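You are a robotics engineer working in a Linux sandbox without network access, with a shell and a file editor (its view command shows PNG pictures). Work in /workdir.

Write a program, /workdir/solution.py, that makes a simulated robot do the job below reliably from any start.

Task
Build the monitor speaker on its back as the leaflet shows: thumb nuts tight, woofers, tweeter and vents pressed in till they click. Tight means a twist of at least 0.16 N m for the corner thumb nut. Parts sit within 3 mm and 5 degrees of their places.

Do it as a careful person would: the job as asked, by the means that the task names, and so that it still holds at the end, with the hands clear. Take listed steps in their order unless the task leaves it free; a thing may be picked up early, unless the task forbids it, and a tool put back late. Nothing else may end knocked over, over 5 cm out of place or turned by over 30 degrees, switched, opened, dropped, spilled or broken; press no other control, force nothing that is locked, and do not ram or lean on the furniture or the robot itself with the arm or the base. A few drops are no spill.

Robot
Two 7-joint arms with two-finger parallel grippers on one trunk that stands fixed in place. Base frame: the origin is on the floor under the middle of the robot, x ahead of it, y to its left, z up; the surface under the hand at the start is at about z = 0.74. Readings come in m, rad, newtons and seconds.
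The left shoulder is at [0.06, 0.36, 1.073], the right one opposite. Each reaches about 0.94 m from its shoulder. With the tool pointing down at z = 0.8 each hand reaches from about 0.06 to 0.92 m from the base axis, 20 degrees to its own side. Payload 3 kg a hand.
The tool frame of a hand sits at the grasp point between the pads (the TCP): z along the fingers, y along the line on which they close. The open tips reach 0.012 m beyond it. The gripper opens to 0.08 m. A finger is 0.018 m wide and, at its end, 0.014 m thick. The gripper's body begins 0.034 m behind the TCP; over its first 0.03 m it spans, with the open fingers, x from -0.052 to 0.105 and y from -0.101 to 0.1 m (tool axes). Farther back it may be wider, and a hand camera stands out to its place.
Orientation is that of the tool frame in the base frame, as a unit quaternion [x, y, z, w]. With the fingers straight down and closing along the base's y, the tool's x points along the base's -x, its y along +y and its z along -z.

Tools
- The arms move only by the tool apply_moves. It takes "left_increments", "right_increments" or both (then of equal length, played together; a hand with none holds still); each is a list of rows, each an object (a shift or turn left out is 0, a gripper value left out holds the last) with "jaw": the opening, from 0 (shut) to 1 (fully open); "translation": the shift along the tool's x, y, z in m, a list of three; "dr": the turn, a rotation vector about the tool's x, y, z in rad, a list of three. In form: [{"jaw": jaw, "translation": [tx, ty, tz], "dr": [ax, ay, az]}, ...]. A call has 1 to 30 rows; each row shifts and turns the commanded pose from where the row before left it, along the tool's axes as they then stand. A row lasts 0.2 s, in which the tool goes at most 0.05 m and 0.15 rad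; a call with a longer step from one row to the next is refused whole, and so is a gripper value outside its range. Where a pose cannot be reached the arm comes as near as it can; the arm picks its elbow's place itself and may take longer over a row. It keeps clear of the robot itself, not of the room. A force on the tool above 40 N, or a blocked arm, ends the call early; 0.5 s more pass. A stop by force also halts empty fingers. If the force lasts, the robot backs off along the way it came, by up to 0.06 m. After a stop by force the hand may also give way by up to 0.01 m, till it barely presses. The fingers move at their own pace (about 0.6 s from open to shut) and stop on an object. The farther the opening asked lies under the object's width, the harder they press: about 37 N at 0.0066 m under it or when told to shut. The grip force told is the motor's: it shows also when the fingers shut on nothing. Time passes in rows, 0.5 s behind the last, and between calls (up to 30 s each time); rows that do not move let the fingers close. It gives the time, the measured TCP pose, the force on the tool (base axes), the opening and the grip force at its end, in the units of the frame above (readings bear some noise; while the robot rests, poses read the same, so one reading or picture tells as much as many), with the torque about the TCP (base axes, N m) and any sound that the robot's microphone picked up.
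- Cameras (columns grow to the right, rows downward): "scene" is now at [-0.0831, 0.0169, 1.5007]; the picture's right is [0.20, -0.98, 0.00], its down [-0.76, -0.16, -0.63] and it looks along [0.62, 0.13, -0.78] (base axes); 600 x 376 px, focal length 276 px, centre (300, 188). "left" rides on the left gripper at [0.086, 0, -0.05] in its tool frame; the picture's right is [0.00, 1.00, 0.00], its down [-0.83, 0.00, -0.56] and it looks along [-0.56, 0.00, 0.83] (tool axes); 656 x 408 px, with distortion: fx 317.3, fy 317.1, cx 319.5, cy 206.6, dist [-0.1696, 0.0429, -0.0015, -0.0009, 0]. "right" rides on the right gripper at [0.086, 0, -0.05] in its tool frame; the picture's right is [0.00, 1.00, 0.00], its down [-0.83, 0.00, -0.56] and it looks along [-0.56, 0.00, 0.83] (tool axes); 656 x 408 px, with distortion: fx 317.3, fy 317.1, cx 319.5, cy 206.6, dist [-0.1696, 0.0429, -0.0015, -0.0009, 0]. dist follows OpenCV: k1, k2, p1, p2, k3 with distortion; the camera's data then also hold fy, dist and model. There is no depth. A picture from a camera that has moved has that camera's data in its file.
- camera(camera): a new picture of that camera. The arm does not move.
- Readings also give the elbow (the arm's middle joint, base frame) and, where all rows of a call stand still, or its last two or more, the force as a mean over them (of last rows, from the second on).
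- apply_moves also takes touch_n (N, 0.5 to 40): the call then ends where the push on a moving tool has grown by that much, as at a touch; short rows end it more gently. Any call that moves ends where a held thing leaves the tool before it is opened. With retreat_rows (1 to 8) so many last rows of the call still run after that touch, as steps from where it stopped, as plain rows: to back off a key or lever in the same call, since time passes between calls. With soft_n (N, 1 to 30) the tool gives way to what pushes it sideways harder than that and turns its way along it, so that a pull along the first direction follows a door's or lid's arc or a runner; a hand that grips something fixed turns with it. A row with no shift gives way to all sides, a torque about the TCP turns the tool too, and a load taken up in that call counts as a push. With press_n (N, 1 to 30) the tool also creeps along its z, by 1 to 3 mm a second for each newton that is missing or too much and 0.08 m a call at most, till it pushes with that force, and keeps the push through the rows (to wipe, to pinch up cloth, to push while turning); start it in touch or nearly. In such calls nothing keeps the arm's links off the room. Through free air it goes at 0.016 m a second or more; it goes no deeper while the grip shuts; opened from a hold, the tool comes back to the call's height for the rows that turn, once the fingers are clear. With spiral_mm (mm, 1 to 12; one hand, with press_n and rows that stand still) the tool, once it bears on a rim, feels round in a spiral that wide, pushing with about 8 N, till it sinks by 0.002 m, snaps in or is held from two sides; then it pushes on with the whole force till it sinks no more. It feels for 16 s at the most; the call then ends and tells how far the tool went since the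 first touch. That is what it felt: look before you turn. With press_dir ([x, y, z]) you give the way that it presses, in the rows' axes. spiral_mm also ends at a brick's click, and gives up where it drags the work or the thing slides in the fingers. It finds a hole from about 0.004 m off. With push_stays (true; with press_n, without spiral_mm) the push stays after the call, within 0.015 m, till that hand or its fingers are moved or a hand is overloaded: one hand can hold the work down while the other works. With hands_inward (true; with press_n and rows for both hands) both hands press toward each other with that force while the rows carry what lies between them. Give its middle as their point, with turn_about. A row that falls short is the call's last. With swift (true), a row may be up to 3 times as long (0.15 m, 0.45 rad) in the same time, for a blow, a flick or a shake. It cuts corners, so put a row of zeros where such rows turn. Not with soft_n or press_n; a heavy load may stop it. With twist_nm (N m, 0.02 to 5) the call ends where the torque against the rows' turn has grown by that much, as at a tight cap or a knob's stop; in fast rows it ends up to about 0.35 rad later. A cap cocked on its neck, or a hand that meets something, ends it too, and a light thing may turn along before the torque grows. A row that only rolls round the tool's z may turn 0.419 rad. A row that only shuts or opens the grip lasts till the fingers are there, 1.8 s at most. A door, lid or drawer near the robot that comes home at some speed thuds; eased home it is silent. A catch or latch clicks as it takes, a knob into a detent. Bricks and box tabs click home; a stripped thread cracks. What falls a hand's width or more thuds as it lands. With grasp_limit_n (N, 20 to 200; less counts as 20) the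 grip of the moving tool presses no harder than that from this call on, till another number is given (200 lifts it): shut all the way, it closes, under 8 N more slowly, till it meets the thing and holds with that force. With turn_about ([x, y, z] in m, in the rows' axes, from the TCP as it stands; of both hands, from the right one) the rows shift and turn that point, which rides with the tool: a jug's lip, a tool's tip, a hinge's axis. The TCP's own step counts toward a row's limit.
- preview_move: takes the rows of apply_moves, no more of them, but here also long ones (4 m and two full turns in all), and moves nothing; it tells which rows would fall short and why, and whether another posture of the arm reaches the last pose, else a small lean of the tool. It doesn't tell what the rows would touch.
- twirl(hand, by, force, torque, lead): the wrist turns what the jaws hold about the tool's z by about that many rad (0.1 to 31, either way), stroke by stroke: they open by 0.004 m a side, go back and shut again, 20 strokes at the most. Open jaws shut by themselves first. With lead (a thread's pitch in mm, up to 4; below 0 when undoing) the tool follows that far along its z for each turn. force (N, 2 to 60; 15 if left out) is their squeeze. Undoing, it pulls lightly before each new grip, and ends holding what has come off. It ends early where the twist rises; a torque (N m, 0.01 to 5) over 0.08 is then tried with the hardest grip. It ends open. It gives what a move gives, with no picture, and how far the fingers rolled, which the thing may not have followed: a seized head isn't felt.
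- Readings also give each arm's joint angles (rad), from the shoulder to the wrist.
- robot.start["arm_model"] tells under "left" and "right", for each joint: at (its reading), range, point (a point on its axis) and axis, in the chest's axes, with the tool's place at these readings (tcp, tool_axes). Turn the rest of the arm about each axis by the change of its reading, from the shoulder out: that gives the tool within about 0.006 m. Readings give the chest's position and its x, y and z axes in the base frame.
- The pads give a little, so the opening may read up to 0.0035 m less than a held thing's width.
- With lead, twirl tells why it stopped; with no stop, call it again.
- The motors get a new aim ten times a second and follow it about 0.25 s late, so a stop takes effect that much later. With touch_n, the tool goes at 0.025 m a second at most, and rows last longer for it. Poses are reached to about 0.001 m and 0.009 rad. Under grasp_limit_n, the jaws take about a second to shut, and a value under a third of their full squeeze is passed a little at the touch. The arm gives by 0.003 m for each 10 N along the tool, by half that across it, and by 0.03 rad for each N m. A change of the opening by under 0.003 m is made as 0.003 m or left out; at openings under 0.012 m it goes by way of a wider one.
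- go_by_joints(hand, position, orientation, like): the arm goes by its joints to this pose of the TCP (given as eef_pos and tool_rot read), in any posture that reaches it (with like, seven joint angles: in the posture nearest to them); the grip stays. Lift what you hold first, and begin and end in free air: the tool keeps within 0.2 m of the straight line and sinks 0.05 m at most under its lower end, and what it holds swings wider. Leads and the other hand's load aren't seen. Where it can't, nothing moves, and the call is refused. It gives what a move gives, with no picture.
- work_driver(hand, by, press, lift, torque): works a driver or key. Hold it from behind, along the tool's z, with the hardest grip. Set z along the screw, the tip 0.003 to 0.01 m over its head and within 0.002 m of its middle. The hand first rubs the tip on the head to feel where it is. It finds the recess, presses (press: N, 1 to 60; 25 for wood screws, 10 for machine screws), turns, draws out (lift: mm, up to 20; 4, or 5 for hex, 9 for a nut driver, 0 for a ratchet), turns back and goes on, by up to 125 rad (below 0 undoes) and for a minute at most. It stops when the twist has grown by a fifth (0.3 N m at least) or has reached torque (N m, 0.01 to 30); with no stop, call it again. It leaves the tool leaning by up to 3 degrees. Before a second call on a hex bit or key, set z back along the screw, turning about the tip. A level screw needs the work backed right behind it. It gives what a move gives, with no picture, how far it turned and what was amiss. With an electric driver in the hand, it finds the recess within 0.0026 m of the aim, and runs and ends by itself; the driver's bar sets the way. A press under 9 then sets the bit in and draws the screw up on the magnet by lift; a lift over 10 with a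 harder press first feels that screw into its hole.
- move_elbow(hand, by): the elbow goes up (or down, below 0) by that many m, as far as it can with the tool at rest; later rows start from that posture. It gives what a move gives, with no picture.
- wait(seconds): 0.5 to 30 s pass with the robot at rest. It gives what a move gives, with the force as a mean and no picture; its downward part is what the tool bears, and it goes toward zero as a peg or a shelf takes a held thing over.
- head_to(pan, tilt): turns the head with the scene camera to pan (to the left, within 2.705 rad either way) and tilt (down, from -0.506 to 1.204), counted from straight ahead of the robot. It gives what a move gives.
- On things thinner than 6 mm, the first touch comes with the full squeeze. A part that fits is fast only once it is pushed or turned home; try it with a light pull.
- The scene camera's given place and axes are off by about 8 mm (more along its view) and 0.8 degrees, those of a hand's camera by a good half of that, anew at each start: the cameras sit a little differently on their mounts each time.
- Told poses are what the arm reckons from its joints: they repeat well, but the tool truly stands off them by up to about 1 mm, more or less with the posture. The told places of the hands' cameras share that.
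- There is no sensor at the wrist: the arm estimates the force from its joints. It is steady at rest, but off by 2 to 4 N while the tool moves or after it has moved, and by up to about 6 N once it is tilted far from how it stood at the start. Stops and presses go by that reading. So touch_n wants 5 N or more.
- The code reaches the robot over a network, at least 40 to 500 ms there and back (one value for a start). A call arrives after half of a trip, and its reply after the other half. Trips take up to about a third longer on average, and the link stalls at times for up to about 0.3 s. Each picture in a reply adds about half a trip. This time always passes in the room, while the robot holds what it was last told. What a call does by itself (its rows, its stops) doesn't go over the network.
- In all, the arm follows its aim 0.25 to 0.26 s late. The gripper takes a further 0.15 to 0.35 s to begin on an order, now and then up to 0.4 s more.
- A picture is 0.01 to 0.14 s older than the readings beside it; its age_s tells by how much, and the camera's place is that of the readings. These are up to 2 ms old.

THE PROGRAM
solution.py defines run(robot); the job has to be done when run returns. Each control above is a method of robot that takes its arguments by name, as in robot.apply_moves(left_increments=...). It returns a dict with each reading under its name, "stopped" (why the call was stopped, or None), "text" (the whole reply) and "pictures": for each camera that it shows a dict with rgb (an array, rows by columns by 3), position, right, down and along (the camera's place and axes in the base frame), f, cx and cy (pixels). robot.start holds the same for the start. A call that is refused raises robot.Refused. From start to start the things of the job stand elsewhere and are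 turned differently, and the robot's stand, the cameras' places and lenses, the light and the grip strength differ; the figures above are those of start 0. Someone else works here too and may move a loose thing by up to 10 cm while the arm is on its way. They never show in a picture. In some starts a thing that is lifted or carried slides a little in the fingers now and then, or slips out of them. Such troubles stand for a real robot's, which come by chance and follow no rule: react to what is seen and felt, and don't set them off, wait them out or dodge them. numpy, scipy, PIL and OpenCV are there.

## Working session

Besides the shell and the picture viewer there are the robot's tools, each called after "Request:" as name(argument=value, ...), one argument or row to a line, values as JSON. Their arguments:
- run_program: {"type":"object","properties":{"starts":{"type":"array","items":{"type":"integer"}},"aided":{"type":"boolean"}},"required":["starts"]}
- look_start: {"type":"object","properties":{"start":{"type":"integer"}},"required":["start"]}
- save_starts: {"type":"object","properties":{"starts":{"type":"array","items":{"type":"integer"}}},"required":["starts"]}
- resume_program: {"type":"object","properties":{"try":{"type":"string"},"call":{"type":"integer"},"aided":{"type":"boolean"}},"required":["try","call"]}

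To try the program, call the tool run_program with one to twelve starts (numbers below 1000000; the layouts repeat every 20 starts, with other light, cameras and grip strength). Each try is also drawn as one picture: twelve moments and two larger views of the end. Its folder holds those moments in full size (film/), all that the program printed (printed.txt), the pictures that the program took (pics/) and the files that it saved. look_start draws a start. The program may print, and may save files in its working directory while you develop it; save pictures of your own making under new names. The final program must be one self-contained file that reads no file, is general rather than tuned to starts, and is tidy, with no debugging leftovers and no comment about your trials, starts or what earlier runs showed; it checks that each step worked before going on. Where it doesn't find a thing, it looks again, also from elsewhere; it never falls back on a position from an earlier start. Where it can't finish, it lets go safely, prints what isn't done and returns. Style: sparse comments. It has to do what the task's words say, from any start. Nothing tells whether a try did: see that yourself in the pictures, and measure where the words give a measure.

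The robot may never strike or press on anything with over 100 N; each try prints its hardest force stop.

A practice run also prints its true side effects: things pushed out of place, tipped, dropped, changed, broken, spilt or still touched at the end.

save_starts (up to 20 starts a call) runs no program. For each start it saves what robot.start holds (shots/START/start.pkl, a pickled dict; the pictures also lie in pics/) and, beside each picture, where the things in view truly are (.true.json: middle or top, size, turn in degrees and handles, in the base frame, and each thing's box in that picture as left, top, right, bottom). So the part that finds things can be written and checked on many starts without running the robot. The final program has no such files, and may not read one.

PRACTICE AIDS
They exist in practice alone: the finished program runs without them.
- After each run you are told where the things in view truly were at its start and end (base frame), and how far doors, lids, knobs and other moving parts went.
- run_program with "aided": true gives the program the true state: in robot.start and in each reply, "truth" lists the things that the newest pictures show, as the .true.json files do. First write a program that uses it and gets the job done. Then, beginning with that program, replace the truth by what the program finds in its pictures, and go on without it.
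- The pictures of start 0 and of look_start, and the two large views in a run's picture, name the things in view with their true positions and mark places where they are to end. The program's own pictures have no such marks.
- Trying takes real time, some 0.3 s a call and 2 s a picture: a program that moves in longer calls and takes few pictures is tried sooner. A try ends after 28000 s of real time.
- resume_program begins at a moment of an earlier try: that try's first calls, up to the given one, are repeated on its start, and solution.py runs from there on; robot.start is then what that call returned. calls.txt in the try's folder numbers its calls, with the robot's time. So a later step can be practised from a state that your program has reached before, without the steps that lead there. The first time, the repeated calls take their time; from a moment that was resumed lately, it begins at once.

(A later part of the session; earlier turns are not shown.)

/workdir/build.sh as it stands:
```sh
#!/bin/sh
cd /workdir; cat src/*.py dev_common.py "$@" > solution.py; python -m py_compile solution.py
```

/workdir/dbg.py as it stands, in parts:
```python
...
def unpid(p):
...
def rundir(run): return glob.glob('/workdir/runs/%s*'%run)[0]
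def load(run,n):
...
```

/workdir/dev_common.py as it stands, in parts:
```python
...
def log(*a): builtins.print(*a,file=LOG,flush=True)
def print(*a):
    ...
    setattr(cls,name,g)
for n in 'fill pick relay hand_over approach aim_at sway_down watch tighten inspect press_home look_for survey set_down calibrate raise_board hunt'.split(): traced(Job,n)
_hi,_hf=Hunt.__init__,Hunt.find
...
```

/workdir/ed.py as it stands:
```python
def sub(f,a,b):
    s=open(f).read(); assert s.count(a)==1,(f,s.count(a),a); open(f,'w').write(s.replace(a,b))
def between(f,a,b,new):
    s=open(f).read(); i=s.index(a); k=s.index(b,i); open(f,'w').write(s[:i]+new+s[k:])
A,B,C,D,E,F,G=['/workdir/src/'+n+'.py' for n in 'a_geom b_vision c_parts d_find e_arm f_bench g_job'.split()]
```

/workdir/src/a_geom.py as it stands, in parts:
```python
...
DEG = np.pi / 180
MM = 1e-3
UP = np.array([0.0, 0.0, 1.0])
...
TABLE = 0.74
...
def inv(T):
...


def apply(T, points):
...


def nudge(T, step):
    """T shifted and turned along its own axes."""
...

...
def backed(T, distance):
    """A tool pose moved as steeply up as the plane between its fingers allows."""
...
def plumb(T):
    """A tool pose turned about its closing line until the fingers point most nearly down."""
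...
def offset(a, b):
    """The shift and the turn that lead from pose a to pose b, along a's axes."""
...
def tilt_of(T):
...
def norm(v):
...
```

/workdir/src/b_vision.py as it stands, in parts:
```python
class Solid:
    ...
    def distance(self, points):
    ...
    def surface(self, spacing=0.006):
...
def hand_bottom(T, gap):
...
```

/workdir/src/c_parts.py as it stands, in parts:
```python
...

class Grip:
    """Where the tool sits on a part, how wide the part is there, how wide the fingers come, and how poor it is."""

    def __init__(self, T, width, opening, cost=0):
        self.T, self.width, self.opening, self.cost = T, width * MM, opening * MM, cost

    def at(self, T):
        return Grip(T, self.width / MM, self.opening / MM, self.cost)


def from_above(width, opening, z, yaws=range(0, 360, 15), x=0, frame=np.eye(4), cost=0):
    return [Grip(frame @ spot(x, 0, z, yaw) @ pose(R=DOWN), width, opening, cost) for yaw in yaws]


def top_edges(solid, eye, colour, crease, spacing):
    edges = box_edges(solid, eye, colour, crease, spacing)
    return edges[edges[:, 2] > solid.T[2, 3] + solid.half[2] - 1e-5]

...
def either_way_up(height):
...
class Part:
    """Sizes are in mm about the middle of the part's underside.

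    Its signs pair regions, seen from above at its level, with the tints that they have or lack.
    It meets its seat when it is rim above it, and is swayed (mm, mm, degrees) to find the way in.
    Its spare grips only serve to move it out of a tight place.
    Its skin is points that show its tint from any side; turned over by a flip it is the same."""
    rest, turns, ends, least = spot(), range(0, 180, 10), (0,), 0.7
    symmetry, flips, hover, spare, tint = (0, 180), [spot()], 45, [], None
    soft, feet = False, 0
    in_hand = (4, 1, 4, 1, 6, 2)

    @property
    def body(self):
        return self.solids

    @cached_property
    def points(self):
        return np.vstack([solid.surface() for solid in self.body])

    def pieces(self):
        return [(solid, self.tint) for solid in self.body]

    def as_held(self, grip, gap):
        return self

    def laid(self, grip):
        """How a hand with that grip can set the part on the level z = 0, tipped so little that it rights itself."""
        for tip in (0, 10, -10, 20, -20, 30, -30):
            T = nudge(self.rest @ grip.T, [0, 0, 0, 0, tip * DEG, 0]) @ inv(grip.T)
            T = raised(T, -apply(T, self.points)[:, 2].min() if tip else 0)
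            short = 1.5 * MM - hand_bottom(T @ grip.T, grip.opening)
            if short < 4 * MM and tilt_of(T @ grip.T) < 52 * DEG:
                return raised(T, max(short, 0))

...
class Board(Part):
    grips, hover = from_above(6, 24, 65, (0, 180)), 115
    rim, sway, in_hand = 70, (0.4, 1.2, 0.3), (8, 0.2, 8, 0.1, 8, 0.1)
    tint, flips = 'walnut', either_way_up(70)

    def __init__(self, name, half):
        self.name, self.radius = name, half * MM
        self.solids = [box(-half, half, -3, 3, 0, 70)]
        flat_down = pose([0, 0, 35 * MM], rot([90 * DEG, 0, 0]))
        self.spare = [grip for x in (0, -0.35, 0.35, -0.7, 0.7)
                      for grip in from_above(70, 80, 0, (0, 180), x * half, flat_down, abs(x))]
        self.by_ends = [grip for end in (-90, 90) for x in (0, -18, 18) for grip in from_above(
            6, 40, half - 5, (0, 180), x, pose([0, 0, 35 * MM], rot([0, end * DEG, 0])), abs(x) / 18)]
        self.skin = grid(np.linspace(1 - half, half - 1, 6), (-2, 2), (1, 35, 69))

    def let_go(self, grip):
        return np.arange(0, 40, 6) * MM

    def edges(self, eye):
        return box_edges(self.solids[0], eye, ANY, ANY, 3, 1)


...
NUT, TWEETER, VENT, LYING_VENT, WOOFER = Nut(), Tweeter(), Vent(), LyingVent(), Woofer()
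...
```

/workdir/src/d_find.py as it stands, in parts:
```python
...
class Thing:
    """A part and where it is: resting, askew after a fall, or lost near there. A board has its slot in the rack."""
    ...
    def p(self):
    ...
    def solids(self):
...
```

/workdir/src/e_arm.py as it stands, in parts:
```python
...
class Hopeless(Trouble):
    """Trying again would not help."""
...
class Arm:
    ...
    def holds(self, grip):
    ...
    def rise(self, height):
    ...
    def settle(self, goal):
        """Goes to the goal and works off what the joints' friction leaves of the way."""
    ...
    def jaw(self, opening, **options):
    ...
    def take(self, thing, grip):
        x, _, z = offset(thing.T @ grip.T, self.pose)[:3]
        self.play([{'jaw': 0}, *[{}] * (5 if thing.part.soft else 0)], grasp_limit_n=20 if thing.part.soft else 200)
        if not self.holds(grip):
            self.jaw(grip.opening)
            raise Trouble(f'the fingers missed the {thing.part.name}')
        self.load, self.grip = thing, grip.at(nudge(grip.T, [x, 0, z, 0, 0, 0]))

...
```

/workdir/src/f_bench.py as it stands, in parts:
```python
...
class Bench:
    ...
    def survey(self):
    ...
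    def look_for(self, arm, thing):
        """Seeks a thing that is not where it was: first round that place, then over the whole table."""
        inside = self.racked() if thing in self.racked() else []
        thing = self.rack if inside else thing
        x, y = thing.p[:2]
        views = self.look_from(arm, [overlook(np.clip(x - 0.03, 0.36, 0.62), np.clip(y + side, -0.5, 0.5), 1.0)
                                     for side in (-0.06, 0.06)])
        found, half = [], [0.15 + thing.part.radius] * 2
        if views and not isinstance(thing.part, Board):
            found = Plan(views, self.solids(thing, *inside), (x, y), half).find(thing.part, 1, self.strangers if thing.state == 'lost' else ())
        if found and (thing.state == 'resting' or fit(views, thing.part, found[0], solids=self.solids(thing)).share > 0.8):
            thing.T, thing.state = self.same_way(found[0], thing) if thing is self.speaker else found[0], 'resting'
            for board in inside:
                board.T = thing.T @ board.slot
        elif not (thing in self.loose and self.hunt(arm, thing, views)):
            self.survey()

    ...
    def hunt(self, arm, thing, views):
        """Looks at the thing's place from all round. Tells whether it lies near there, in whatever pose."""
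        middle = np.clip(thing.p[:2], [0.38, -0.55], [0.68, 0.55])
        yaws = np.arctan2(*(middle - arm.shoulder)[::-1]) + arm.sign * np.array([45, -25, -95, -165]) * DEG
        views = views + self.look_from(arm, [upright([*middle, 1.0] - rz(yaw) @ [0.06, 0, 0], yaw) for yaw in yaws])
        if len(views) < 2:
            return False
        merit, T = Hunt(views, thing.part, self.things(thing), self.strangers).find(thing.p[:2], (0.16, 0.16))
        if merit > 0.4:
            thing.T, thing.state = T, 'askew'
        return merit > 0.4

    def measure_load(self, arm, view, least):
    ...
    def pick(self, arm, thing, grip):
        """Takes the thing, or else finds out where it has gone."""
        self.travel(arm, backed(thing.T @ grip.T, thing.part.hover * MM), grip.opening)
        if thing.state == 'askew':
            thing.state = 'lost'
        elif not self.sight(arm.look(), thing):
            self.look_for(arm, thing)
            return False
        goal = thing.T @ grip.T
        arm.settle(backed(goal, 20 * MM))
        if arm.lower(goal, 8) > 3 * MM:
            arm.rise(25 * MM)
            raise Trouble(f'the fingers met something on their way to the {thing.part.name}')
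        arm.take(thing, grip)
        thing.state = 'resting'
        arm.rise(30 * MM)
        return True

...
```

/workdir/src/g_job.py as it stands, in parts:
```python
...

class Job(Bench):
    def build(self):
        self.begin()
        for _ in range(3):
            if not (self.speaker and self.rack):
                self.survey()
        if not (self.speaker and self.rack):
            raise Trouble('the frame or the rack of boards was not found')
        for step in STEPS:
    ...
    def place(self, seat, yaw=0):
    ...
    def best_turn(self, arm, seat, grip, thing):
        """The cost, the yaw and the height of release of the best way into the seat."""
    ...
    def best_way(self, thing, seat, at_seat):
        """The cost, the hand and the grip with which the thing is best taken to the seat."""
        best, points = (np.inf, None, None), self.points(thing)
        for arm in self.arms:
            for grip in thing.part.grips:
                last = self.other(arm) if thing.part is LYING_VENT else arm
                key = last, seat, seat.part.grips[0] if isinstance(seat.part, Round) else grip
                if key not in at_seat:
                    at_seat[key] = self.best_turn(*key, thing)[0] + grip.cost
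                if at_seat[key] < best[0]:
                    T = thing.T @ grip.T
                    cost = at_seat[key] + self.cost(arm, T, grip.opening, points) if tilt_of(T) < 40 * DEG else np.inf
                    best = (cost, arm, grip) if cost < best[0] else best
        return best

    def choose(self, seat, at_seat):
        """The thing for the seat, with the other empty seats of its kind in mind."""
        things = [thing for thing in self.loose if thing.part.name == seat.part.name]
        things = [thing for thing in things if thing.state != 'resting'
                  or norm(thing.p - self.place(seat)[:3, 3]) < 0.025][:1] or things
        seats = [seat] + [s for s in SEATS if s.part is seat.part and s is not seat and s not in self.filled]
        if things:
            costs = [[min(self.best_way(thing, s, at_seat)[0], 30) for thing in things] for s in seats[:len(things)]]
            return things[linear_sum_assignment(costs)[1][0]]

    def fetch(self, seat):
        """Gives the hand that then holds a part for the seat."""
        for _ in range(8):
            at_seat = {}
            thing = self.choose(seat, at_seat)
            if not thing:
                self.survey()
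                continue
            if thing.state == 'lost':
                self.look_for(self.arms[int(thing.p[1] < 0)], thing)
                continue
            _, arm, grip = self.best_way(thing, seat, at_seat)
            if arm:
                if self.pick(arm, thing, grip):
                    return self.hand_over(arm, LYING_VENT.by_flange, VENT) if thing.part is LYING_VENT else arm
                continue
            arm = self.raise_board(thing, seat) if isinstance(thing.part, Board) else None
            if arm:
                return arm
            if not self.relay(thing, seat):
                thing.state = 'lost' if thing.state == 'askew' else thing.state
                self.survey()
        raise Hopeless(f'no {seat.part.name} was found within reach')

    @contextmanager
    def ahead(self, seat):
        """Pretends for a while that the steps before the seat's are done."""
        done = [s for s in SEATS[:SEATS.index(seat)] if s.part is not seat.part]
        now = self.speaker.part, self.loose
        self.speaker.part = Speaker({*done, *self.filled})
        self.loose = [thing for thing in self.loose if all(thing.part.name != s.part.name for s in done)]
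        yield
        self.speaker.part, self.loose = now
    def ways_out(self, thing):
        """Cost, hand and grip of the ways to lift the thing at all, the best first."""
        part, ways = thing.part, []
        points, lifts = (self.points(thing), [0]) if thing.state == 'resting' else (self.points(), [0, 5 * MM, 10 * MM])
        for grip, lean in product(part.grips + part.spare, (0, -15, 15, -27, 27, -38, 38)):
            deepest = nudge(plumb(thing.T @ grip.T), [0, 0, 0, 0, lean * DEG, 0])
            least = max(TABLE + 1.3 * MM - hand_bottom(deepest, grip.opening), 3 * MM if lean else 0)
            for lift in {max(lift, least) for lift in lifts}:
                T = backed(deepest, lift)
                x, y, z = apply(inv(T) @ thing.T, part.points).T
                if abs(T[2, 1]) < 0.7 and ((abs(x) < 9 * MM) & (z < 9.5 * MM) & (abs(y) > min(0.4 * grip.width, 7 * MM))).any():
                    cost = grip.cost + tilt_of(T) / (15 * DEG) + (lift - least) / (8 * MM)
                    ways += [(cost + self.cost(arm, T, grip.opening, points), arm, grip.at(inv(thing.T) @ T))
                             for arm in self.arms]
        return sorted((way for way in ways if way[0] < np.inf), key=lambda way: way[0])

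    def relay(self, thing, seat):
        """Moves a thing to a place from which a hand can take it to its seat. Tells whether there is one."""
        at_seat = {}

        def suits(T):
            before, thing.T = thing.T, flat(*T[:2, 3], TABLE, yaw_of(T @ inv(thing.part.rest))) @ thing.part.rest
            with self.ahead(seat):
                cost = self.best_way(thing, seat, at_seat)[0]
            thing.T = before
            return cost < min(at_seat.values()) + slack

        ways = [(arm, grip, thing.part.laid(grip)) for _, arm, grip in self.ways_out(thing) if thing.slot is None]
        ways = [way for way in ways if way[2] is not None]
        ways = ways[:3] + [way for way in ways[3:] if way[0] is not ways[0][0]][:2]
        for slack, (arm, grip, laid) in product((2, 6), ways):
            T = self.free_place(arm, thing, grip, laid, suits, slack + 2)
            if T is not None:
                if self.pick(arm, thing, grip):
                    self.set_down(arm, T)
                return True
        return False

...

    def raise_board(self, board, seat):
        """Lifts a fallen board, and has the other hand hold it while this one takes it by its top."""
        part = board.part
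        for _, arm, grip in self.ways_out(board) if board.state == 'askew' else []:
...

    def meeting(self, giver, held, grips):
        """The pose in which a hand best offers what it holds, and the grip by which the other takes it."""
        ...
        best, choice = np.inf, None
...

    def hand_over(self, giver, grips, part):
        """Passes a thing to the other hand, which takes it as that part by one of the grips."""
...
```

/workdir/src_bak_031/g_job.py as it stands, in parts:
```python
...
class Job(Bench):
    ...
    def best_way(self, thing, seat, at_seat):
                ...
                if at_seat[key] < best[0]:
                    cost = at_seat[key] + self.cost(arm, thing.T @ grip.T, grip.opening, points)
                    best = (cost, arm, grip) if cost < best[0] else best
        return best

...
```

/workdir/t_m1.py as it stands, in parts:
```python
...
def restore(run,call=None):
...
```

```bash
cd /workdir && cat > e1.py <<'EOF'
from ed import *
between(C,"class Grip:","def from_above",'''class Grip:
    """Where the tool sits on a part, how wide the part is there, how wide the fingers come, and how poor it is.

    If they come at a slant, they turn the part by that angle as they shut."""

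    def __init__(self, T, width, opening, cost=0, slant=0):
        self.T, self.width, self.opening, self.cost, self.slant = T, width * MM, opening * MM, cost, slant

    def at(self, T, slant=0):
        return Grip(T, self.width / MM, min(self.opening / MM + 20 * abs(slant), 80), self.cost, slant)

    def on(self, T):
        """The tool's pose before it shuts on a part at T."""
        return nudge(T @ self.T, [0, 0, 0, self.slant, 0, 0])


''')
sub(C,'''    def pieces(self):
        return super().pieces() + [(hole''','''    @cached_property
    def points(self):
        points = self.solids[0].surface()
        return points[np.all([hole.distance(points + 1e-6 * UP) > 0 for hole in self.holes], 0)]

    def pieces(self):
        return super().pieces() + [(hole''')
sub(C,"    soft, feet = False, 0\n","    soft, feet, slants = False, 0, (0, 15)\n")
sub(C,"    tint, flips = 'walnut', either_way_up(70)\n","    tint, flips, slants = 'walnut', either_way_up(70), (0, 15, 30)\n")
sub(C,'''    def laid(self, grip):''','''    def pinched(self, T, grip):
        """Whether the pads of a tool at T, in the part's frame, shut on its whole width."""
        x, y, z = apply(inv(T), self.points).T
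        y = y[(np.abs(x) < 9 * MM) & (np.abs(y) < grip.opening / 2) & between(z, -9 * MM, 9.5 * MM)]
        return len(y) > 0 and np.ptp(y) > 0.92 * grip.width - 4 * MM

    def laid(self, grip):''')
sub(E,"offset(thing.T @ grip.T, self.pose)[:3]","offset(grip.on(thing.T), self.pose)[:3]")
sub(E,'''        if not self.holds(grip):
            self.jaw(grip.opening)''','''        if grip.slant:
            self.rise(15 * MM)
        if not self.holds(grip):
            self.jaw(grip.opening)''')
sub(F,"backed(thing.T @ grip.T, thing.part.hover * MM)","backed(grip.on(thing.T), thing.part.hover * MM)")
sub(F,"        goal = thing.T @ grip.T\n        arm.settle(backed","        goal = grip.on(thing.T)\n        arm.settle(backed")
sub(F,'''        x, y = thing.p[:2]
''','''        thing.part, (x, y) = LYING_VENT if thing.part is VENT else thing.part, thing.p[:2]
''')
sub(F,'''            thing.T, thing.state = T, 'askew'
''','''            thing.T, thing.state = T, 'askew'
            thing.part = VENT if thing.part is LYING_VENT and T[2, 2] > 0.7 else thing.part
''')
sub(G,'''                    T = thing.T @ grip.T
                    cost = at_seat[key] + self.cost(arm, T, grip.opening, points) if tilt_of(T) < 40 * DEG else np.inf
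''','''                    cost = at_seat[key] + self.cost(arm, thing.T @ grip.T, grip.opening, points)
''')
sub(G,'''        things = [thing for thing in things if thing.state != 'resting'
                  or norm(thing.p - self.place(seat)[:3, 3]) < 0.025][:1] or things
''','''        for thing in things:
            if thing.state != 'resting' or norm(thing.p - self.place(seat)[:3, 3]) < 0.025:
                return thing
''')
between(G,"        for _ in range(8):\n            at_seat = {}","    @contextmanager",'''        for _ in range(8):
            at_seat = {}
            thing, arm = self.choose(seat, at_seat), None
            if not thing:
                self.survey()
            elif thing.state == 'lost':
                self.look_for(self.arms[int(thing.p[1] < 0)], thing)
            elif thing.state == 'askew':
                arm = self.retrieve(thing, seat)
            else:
                _, arm, grip = self.best_way(thing, seat, at_seat)
                if arm:
                    self.pick(arm, thing, grip)
                elif not self.relay(thing, seat):
                    self.survey()
            if arm and arm.load:
                return self.hand_over(arm, LYING_VENT.by_flange, VENT) if thing.part is LYING_VENT else arm
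        raise Hopeless(f'no {seat.part.name} was found within reach')

''')
between(G,"        part, ways = thing.part, []\n","    def relay(",'''        part, askew, ways = thing.part, thing.state == 'askew', []
        points = self.points() if askew else self.points(thing)
        for grip in part.grips + part.spare:
            square = thing.T @ grip.T
            for T in [square] * askew + [nudge(plumb(square), [0, 0, 0, 0, lean * DEG, 0]) for lean in LEANS]:
                level = np.arctan2(T[2, 1], -T[2, 2])
                for slant in {np.clip(level, -a * DEG, a * DEG) for a in (part.slants if abs(level) > 0.1 else [0])}:
                    ways += self.depths(thing, grip, nudge(T, [0, 0, 0, slant, 0, 0]), slant, points)
        return sorted((way for way in ways if way[0] < np.inf), key=lambda way: way[0])

    def depths(self, thing, grip, deepest, slant, points):
        """The ways to lift the thing with the tool at that pose or somewhat higher."""
        askew, turns = thing.state == 'askew', slant if grip.width < 60 * MM else 0
        least = max(TABLE + 1.3 * MM - hand_bottom(deepest, grip.opening), 0 if askew else 3 * MM * (tilt_of(deepest) > 0.1))
        for lift in {max(lift * MM, least) for lift in ((0, 5, 10) if askew else [0])}:
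            T = backed(deepest, lift)
            way = grip.at(nudge(inv(thing.T) @ T, [0, 0, 0, -turns, 0, 0]), turns)
            if T[2, 2] < -0.68 and (thing.part.pinched(inv(thing.T) @ T, way) if askew else lift < 5 * MM):
                cost = grip.cost + (tilt_of(T) + 1.3 * abs(slant)) / (15 * DEG) + (lift - least) / (8 * MM)
                yield from ((cost + self.cost(arm, T, way.opening, points), arm, way) for arm in self.arms)

''')
between(G,"    def raise_board(self","    def meeting(",'''    def retrieve(self, thing, seat):
        """Picks up a fallen thing. Gives the hand that then holds it for the seat, unless it had to be put down again."""
        part, ways = thing.part, self.ways_out(thing)
        for _, arm, grip in ways:
            usual = any(g.width == grip.width and norm(offset(g.T, grip.T)[3:]) < 5 * DEG for g in part.grips)
            if usual and (part is LYING_VENT or self.best_turn(arm, seat, grip, thing)[0] < np.inf):
                self.pick(arm, thing, grip)
                return arm
        for _, arm, grip in ways if isinstance(part, Board) else []:
            if self.best_turn(arm, seat, part.grips[0], thing)[0] < np.inf and self.meeting(arm, grip, part.by_ends):
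                self.pick(arm, thing, grip)
                return self.hand_over(self.hand_over(arm, part.by_ends, part), part.grips, part)
        if not self.relay(thing, seat):
            thing.state = 'lost'

''')
sub(G,"class Job(Bench):","LEANS = (0, -15, 15, -27, 27, -38, 38)\n\n\nclass Job(Bench):")
sub(C,"        return Grip(T, self.width / MM, min(self.opening / MM + 20 * abs(slant), 80), self.cost, slant)","        return Grip(T, self.width / MM, min(self.opening / MM + 20 * abs(slant), 80), self.cost, slant)")
sub(G,"g.width == grip.width and","abs(g.width - grip.width) < 1 * MM and")
sub('/workdir/dev_common.py',"raise_board hunt","retrieve hunt")
EOF
python e1.py; cat > t_h6.py <<'EOF'
from t_h3 import *
import time
def scene(a):
    r,n=a.split('/'); d=pickle.load(open(rundir(r)+'/hunts/%s.pkl'%n,'rb')); j=restore(r)
    T=[Thing(unpid(p),T) for p,T in d['things']]; j.speaker,j.rack=T[:2]; j.filled=j.speaker.part.filled; j.loose=T[3:]; j.leaflet=T[2]
    t=Thing(unpid(d['part']),d['T']); t.state='askew'; j.loose.append(t); return j,t
if __name__=='__main__':
  for a in sys.argv[1:]:
    j,t=scene(a); t0=time.time(); W=j.ways_out(t); print(a,t.part.name,len(W),'%.1fs'%(time.time()-t0))
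    for c,arm,g in W[:4]: print('   %.1f'%c,arm.side,'w%.0f'%(g.width*1e3),(g.T[:3,3]*1e3).round(),'grip lean %.0f slant %.0f tool tilt %.0f'%(tilt_of(g.T)/DEG,g.slant/DEG,tilt_of(g.on(t.T))/DEG))
EOF
python t_h6.py 032_start129/332 032_start129/133 032_start121/174; python t_h2.py | cut -c1-150
```

```text
032_start129/332 long side board 13 0.6s
   7.0 left w6 [-1. -2. 69.] grip lean 12 slant -30 tool tilt 12
   7.0 left w6 [-2. -5. 73.] grip lean 12 slant -30 tool tilt 12
   7.1 left w6 [ 0. -0. 65.] grip lean 12 slant -30 tool tilt 12
   7.4 left w6 [-1. -2. 69.] grip lean 0 slant -30 tool tilt 15
032_start129/133 damping pad 3 2.7s
   8.7 left w60 [ 1. -0. 32.] grip lean 6 slant 0 tool tilt 12
   9.0 left w60 [ 2.  2. 32.] grip lean 14 slant 0 tool tilt 0
   9.8 right w60 [ 2.  2. 32.] grip lean 14 slant 0 tool tilt 0
032_start121/174 crossover board 205 0.9s
   2.8 left w26 [ 1. -0. 30.] grip lean 6 slant 0 tool tilt 1
   2.9 left w26 [ 0. -0. 22.] grip lean 1 slant 0 tool tilt 6
   2.9 left w26 [ 0. -0. 22.] grip lean 0 slant 0 tool tilt 6
   3.0 left w26 [ 0. -0. 22.] grip lean 1 slant 0 tool tilt 6
[0.45 0.01 0.96] [-90.   -41.25  -0.     0.  ]
clear 7.906816087980781
long side board 14
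  3.7 right [-0.  10.3 35. ] 0.7533 (array([93.,  0., 35.]), array([90., 45., -0.,  0.])) [-90. -45.  -0.   0.]
  3.7 left [-0.  10.3 35. ] 0.7533 (array([93.,  0., 35.]), array([-90., -45.,  -0.,   0.])) [-50.    34.47  28.93  -0.  ]
short side board 27
  3.7 right [-0.  10.3 35. ] 0.7533 (array([38.5,  0. , 35. ]), array([90., 45., -0.,  0.])) [-90. -45.  -0.   0.]
  3.7 left [-0.  10.3 35. ] 0.7533 (array([38.5,  0. , 35. ]), array([-90., -45.,  -0.,   0.])) [-50.    34.47  28.93  -0.  ]
[ 0.45 -0.01  0.96] [90.   41.25 -0.    0.  ]
clear 7.906816087980781
long side board 25
  3.6 right [-34.3  10.3  35. ] 0.7533 (array([93.,  0., 35.]), array([90., 45., -0.,  0.])) [-90. -45.  -0.   0.]
  3.9 right [68.6 10.3 35. ] 0.7533 (array([93.,  0., 35.]), array([90., 45., -0.,  0.])) [-90. -45.  -0.   0.]
short side board 25
  3.6 right [-15.22  10.3   35.  ] 0.7533 (array([38.5,  0. , 35. ]), array([90., 45., -0.,  0.])) [-90. -45.  -0.   0.]
  3.9 right [-30.45  10.3   35.  ] 0.7533 (array([38.5,  0. , 35. ]), array([90., 45., -0.,  0.])) [-90. -45.  -0.   0.]
tweeter 129 [(3.6, 15, 30), (3.6, 0, 30), (4.0, 14, 30), (4.1, 14, 30), (4.4, 15, 10)]
woofer 195 [(3.7, 14, 30), (4.0, 14, 30), (4.1, 20, 20), (4.1, 14, 30), (4.3, 14, 30)]
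thumb nut 70 [(4.3, 15, 30), (4.3, 15, 30), (5.0, 15, 30), (5.0, 21, 30), (5.0, 21, 30)]
damping pad 235 [(4.2, 27, 30), (4.2, 15, 30), (4.4, 27, 30), (4.6, 15, 30), (4.8, 27, 30)]
crossover board 0 []
crossover board 226 [(2.8, 0, 20), (3.5, 0, 20), (3.7, 0, 0), (3.8, 0, 20), (4.1, 0, 20)]
```

```bash
cd /workdir && cat >> dev_drop.py <<'EOF'
def print(*a): log('PRINT',*a)
EOF
cat > sumd.sh <<'EOF'
#!/bin/sh
for r in runs/$1*; do echo $r; grep -n "PRINT\|^======\|^-- \(survey\|relay\|hand_over\)\|Traceback" $r/log.txt | grep -v "inspect\|slipped out" | sed 's/array//; s/PRINT //; s/  */ /g; s/====== \([0-9]*\) \([a-z ]*\).*/\n@\1 \2/; s/^[0-9]*://; s/-- \([a-z_]*\).*/\1/; s/hunt \(#[0-9]*\) [a-z ]*/\1 v/; s/merit //; s/not done.*/NOT DONE/' | tr '\n' ';' | sed 's/;;/\n/g'; echo; done
EOF
chmod +x sumd.sh; ./build.sh dev_drop.py
```

```text
(no output)
```

Request:
run_program(
  starts=[129,121],
  aided=true,
)

```text
start 129: the program ran to its end; ended at 1097 s after 517 calls; force stops 0; side effects: none; picture: runs/033_start129/film.png
truly, at the start (base frame, m): speaker frame middle [0.612, 0.069, 0.792], turned -87.0 degrees; crossover board middle [0.654, -0.215, 0.75], turned 80.0 degrees; damping pad middle [0.547, 0.435, 0.755], turned -177.0 degrees; damping pad middle [0.499, 0.353, 0.755], turned 116.0 degrees; long side board middle [0.703, 0.32, 0.783], turned -105.0 degrees; long side board middle [0.747, 0.309, 0.783], turned -105.0 degrees; short side board middle [0.674, 0.388, 0.783], turned -105.0 degrees; short side board middle [0.645, 0.276, 0.783], turned -105.0 degrees; front baffle middle [0.442, 0.112, 0.758], turned -96.0 degrees; corner thumb nut middle [0.458, -0.141, 0.747], turned -96.0 degrees; corner thumb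 nut middle [0.731, -0.323, 0.747], turned 116.0 degrees; corner thumb nut middle [0.375, -0.12, 0.747], turned 51.0 degrees; corner thumb nut middle [0.671, -0.091, 0.747], turned 127.0 degrees; tweeter middle [0.736, -0.089, 0.752], turned -37.0 degrees; bass vent middle [0.398, -0.192, 0.751], turned 3.0 degrees; bass vent middle [0.656, -0.318, 0.751], turned -140.0 degrees
truly, at the end (base frame, m): speaker frame middle [0.612, 0.069, 0.792], turned -87.0 degrees; crossover board middle [0.613, 0.068, 0.764], turned 93.0 degrees; damping pad middle [0.61, 0.132, 0.769], turned -87.0 degrees; damping pad middle [0.617, 0.005, 0.769], turned 93.0 degrees; long side board middle [0.703, 0.32, 0.783], turned -105.0 degrees; long side board middle [0.747, 0.309, 0.783], turned -105.0 degrees; short side board middle [0.674, 0.388, 0.783], turned -105.0 degrees; short side board middle [0.645, 0.276, 0.783], turned -105.0 degrees; front baffle middle [0.442, 0.112, 0.758], turned -96.0 degrees; corner thumb nut middle [0.458, -0.141, 0.747], turned -96.0 degrees; corner thumb nut middle [0.731, -0.323, 0.747], turned 116.0 degrees; corner thumb nut middle [0.375, -0.12, 0.747], turned 51.0 degrees; corner thumb nut middle [0.671, -0.091, 0.747], turned 127.0 degrees; tweeter middle [0.736, -0.089, 0.752], turned -37.0 degrees; bass vent middle [0.398, -0.192, 0.751], turned 3.0 degrees; bass vent middle [0.656, -0.318, 0.751], turned -140.0 degrees
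GIVEN UP long side board

start 121: the program ran to its end; ended at 1170 s after 457 calls; force stops 0; side effects: none; picture: runs/033_start121/film.png
truly, at the start (base frame, m): speaker frame middle [0.623, 0.116, 0.792], turned -92.0 degrees; crossover board middle [0.49, -0.04, 0.75], turned -168.0 degrees; damping pad middle [0.409, 0.466, 0.755], turned -172.0 degrees; damping pad middle [0.414, 0.367, 0.755], turned -94.0 degrees; long side board middle [0.567, 0.388, 0.783], turned -66.0 degrees; long side board middle [0.609, 0.406, 0.783], turned -66.0 degrees; short side board middle [0.503, 0.423, 0.783], turned -66.0 degrees; short side board middle [0.549, 0.317, 0.783], turned -66.0 degrees; front baffle middle [0.457, 0.13, 0.758], turned -90.0 degrees; corner thumb nut middle [0.412, -0.183, 0.747], turned -137.0 degrees; corner thumb nut middle [0.45, -0.295, 0.747], turned -77.0 degrees; corner thumb nut middle [0.384, -0.118, 0.747], turned -84.0 degrees; corner thumb nut middle [0.452, -0.113, 0.747], turned 20.0 degrees; tweeter middle [0.736, -0.18, 0.752], turned 55.0 degrees; bass vent middle [0.663, -0.229, 0.751], turned -112.0 degrees; bass vent middle [0.567, -0.236, 0.751], turned -135.0 degrees
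truly, at the end (base frame, m): speaker frame middle [0.623, 0.116, 0.792], turned -92.0 degrees; crossover board middle [0.624, 0.115, 0.764], turned -92.0 degrees; damping pad middle [0.626, 0.179, 0.769], turned 88.0 degrees; damping pad middle [0.622, 0.053, 0.769], turned -92.0 degrees; long side board middle [0.568, 0.387, 0.783], turned -66.0 degrees; long side board middle [0.609, 0.406, 0.783], turned -66.0 degrees; short side board middle [0.503, 0.423, 0.783], turned -66.0 degrees; short side board middle [0.549, 0.317, 0.783], turned -66.0 degrees; front baffle middle [0.457, 0.13, 0.758], turned -90.0 degrees; corner thumb nut middle [0.412, -0.183, 0.747], turned -137.0 degrees; corner thumb nut middle [0.45, -0.295, 0.747], turned -77.0 degrees; corner thumb nut middle [0.384, -0.118, 0.747], turned -84.0 degrees; corner thumb nut middle [0.452, -0.113, 0.747], turned 20.0 degrees; tweeter middle [0.736, -0.18, 0.752], turned 55.0 degrees; bass vent middle [0.663, -0.229, 0.751], turned -112.0 degrees; bass vent middle [0.567, -0.236, 0.751], turned -135.0 degrees
GIVEN UP long side board
```

```bash
cd /workdir && ./sumd.sh 033
```

```text
runs/033_start121
;@42 crossover board ;drop;#75 v6 0.55 [622. 115. 763.] tilt 1 (([-1., -1., -1.]), 0)
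@94 damping pad ;drop
@132 damping pad ;drop;#158 v6 0.82 [624. 176. 769.] tilt 0 (([-1., -1., 0.]), 0)
@176 long side board ;drop;#203 v6 0.12 [597. 606. 843.] tilt 63 (([-12., 200., 60.]), 0);survey;#223 v8 0.10 [576. 506. 855.] tilt 60 (([-33., 100., 72.]), 0);#236 v6 0.10 [577. 649. 842.] tilt 66 (([-32., 243., 59.]), 0);survey;#255 v8 0.15 [541. 620. 821.] tilt 77 (([-68., 214., 38.]), 0);#268 v6 0.11 [582. 682. 833.] tilt 76 (([-27., 276., 50.]), 0);survey;#287 v8 0.13 [635. 557. 824.] tilt 81 (([ 26., 151., 41.]), 0);#300 v6 0.12 [651. 701. 796.] tilt 10 (([ 42., 295., 13.]), 0);survey;#318 v8 0.22 [535. 610. 818.] tilt 39 (([-74., 204., 35.]), 0);#331 v6 0.12 [565. 665. 850.] tilt 69 (([-44., 259., 67.]), 0);survey;#352 v8 0.13 [654. 536. 794.] tilt 9 (([ 45., 130., 11.]), 0);#366 v6 0.10 [635. 689. 803.] tilt 8 (([ 26., 283., 20.]), 0);survey;#386 v8 0.08 [490. 604. 843.] tilt 49 (([-78., 217., 60.]), 0);#400 v6 0.13 [525. 683. 828.] tilt 56 (([-84., 277., 45.]), 0);survey;#418 v8 0.21 [535. 596. 840.] tilt 67 (([-74., 190., 57.]), 0);#430 v6 0.11 [618. 706. 806.] tilt 11 (([ 9., 300., 23.]), 0);survey;#451 v8 0.06 [588. 557. 828.] tilt 48 (([-21., 151., 45.]), 0);long side board: no long side board was found within reach;stopped: no long side board was found within reach;NOT DONE;
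runs/033_start129
;@41 crossover board ;drop;#78 v6 0.60 [611. 69. 765.] tilt 3 (([-1., -0., 1.]), 0)
@103 damping pad ;drop;#142 v6 0.40 [621. 4. 784.] tilt 63 (([ 6., -3., 15.]), 0);relay
@199 damping pad ;drop
@236 long side board ;drop;#262 v6 0.10 [787. 544. 844.] tilt 68 (([ 40., 235., 61.]), 0);survey;#283 v8 0.19 [660. 553. 816.] tilt 87 (([-43., 233., 33.]), 0);#296 v6 0.12 [642. 676. 786.] tilt 25 (([-61., 356., 3.]), 0);survey;#316 v8 0.10 [487. 590. 837.] tilt 73 (([-216., 270., 54.]), 0);#329 v6 0.13 [535. 669. 853.] tilt 67 (([-168., 349., 70.]), 0);survey;#348 v8 0.12 [754. 619. 825.] tilt 68 (([ 51., 299., 42.]), 0);#362 v6 0.14 [702. 694. 786.] tilt 23 (([ -1., 374., 3.]), 0);survey;#384 v8 0.09 [534. 585. 851.] tilt 75 (([-169., 265., 68.]), 0);#396 v6 0.12 [597. 688. 811.] tilt 12 (([-106., 368., 28.]), 0);survey;#414 v8 0.11 [643. 544. 837.] tilt 90 (([-60., 224., 54.]), 0);#427 v6 0.11 [621. 691. 808.] tilt 3 (([-82., 371., 25.]), 0);survey;#448 v8 0.14 [538. 594. 827.] tilt 68 (([-165., 274., 44.]), 0);#461 v6 0.11 [573. 662. 846.] tilt 60 (([-130., 342., 63.]), 0);survey;#481 v8 0.26 [510. 573. 849.] tilt 46 (([-193., 253., 66.]), 0);#494 v6 0.13 [530. 676. 804.] tilt 17 (([-173., 356., 21.]), 0);survey;#512 v8 0.12 [529. 583. 843.] tilt 85 (([-174., 263., 60.]), 0);long side board: no long side board was found within reach;stopped: no long side board was found within reach;NOT DONE;
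```

```bash
cd /workdir && ls && wc -l src/*.py && cat build.sh && cat dev_drop.py && cat sumd.sh
```

```text
__pycache__
base0.py
build.sh
cut.sh
dbg.py
dev_collect.py
dev_common.py
dev_drop.py
dev_r.py
dev_x1.py
dev_x2.py
dev_x3.py
dev_x4.py
dev_x5.py
dev_x6.py
dev_x7.py
dev_x8.py
dev_x9.py
dump.py
e1.py
ed.py
fix0.pkl
lib.py
mont.py
pfit.py
pics
runs
shots
show.py
solution.py
src
src_bak_024
src_bak_031
start0
sumd.sh
t_b1.py
t_c1.py
t_cal.py
t_cal2.py
t_f1.py
t_f2.py
t_fr.py
t_fr2.py
t_h0.py
t_h1.py
t_h2.py
t_h3.py
t_h4.py
t_h5.py
t_h6.py
t_j1.py
t_j2.py
t_j3.py
t_k1.py
t_k2.py
t_l1.py
t_l2.py
t_l3.py
t_m1.py
t_n1.py
t_o1.py
t_p1.py
t_p2.py
t_p3.py
t_q1.py
t_q2.py
t_q3.py
t_reach.py
t_s1.py
t_s2.py
t_s3.py
t_w1.py
v
vis0.py
   100 src/a_geom.py
   393 src/b_vision.py
   423 src/c_parts.py
   223 src/d_find.py
   246 src/e_arm.py
   282 src/f_bench.py
   526 src/g_job.py
  2193 total
#!/bin/sh
cd /workdir; cat src/*.py dev_common.py "$@" > solution.py; python -m py_compile solution.py
# practice only: lets go of each part once on its way
DROP=dict(left=None,seats=None,lo=0.0)
_fill2,_play2=Job.fill,Arm.play
def fill2(j,seat):
    if seat in j.filled: return
    k=ALLSEATS.index(seat); DROP['left']=None
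    if DROP['seats'] is None or k in DROP['seats']: DROP['left']=np.random.uniform(DROP['lo'],1)
    DROP['seat']=seat; DROP['on']=False; DROP['n']=0
    try: _fill2(j,seat)
    except Trouble as t:
        builtins.print('GIVEN UP',seat.part.name)
        if k<9: raise
        j.loose=[t for t in j.loose if t.state=='resting']
def play2(a,rows,**o):
    if a.load and DROP['left'] is not None and 'press_n' not in o and 'translation' in rows[0] and a.load.part is not LYING_VENT:
        j=JOB[0]; goal=j.place(DROP['seat'])[:3,3]+[0,0,a.grip.T[2,3]+(DROP['seat'].part.rim*MM+0.01)]
        if not DROP['on']:
            p=a.aim[:3,3]; DROP['on']=True; DROP['way']=DROP['left']*(max(0,SAFE-p[2])+norm(goal[:2]-p[:2])*0.6+max(0,SAFE-goal[2]))
        for i,r in enumerate(rows):
            t=r.get('translation',[0,0,0]); DROP['way']-=np.hypot(0.6*norm(t[:2]),t[2])
            if DROP['way']<0:
                DROP['left']=None; rows=[dict(x) for x in rows[:i+3]]; i=max(0,i-1); rows[i]['jaw']=min(1,(a.grip.width+0.006)/0.08); rows+=[{},{}]; log('PRINT drop'); break
    return _play2(a,rows,**o)
Job.fill,Arm.play=fill2,play2
def print(*a): log('PRINT',*a)
#!/bin/sh
for r in runs/$1*; do echo $r; grep -n "PRINT\|^======\|^-- \(survey\|relay\|hand_over\)\|Traceback" $r/log.txt | grep -v "inspect\|slipped out" | sed 's/array//; s/PRINT //; s/  */ /g; s/====== \([0-9]*\) \([a-z ]*\).*/\n@\1 \2/; s/^[0-9]*://; s/-- \([a-z_]*\).*/\1/; s/hunt \(#[0-9]*\) [a-z ]*/\1 v/; s/merit //; s/not done.*/NOT DONE/' | tr '\n' ';' | sed 's/;;/\n/g'; echo; done
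```

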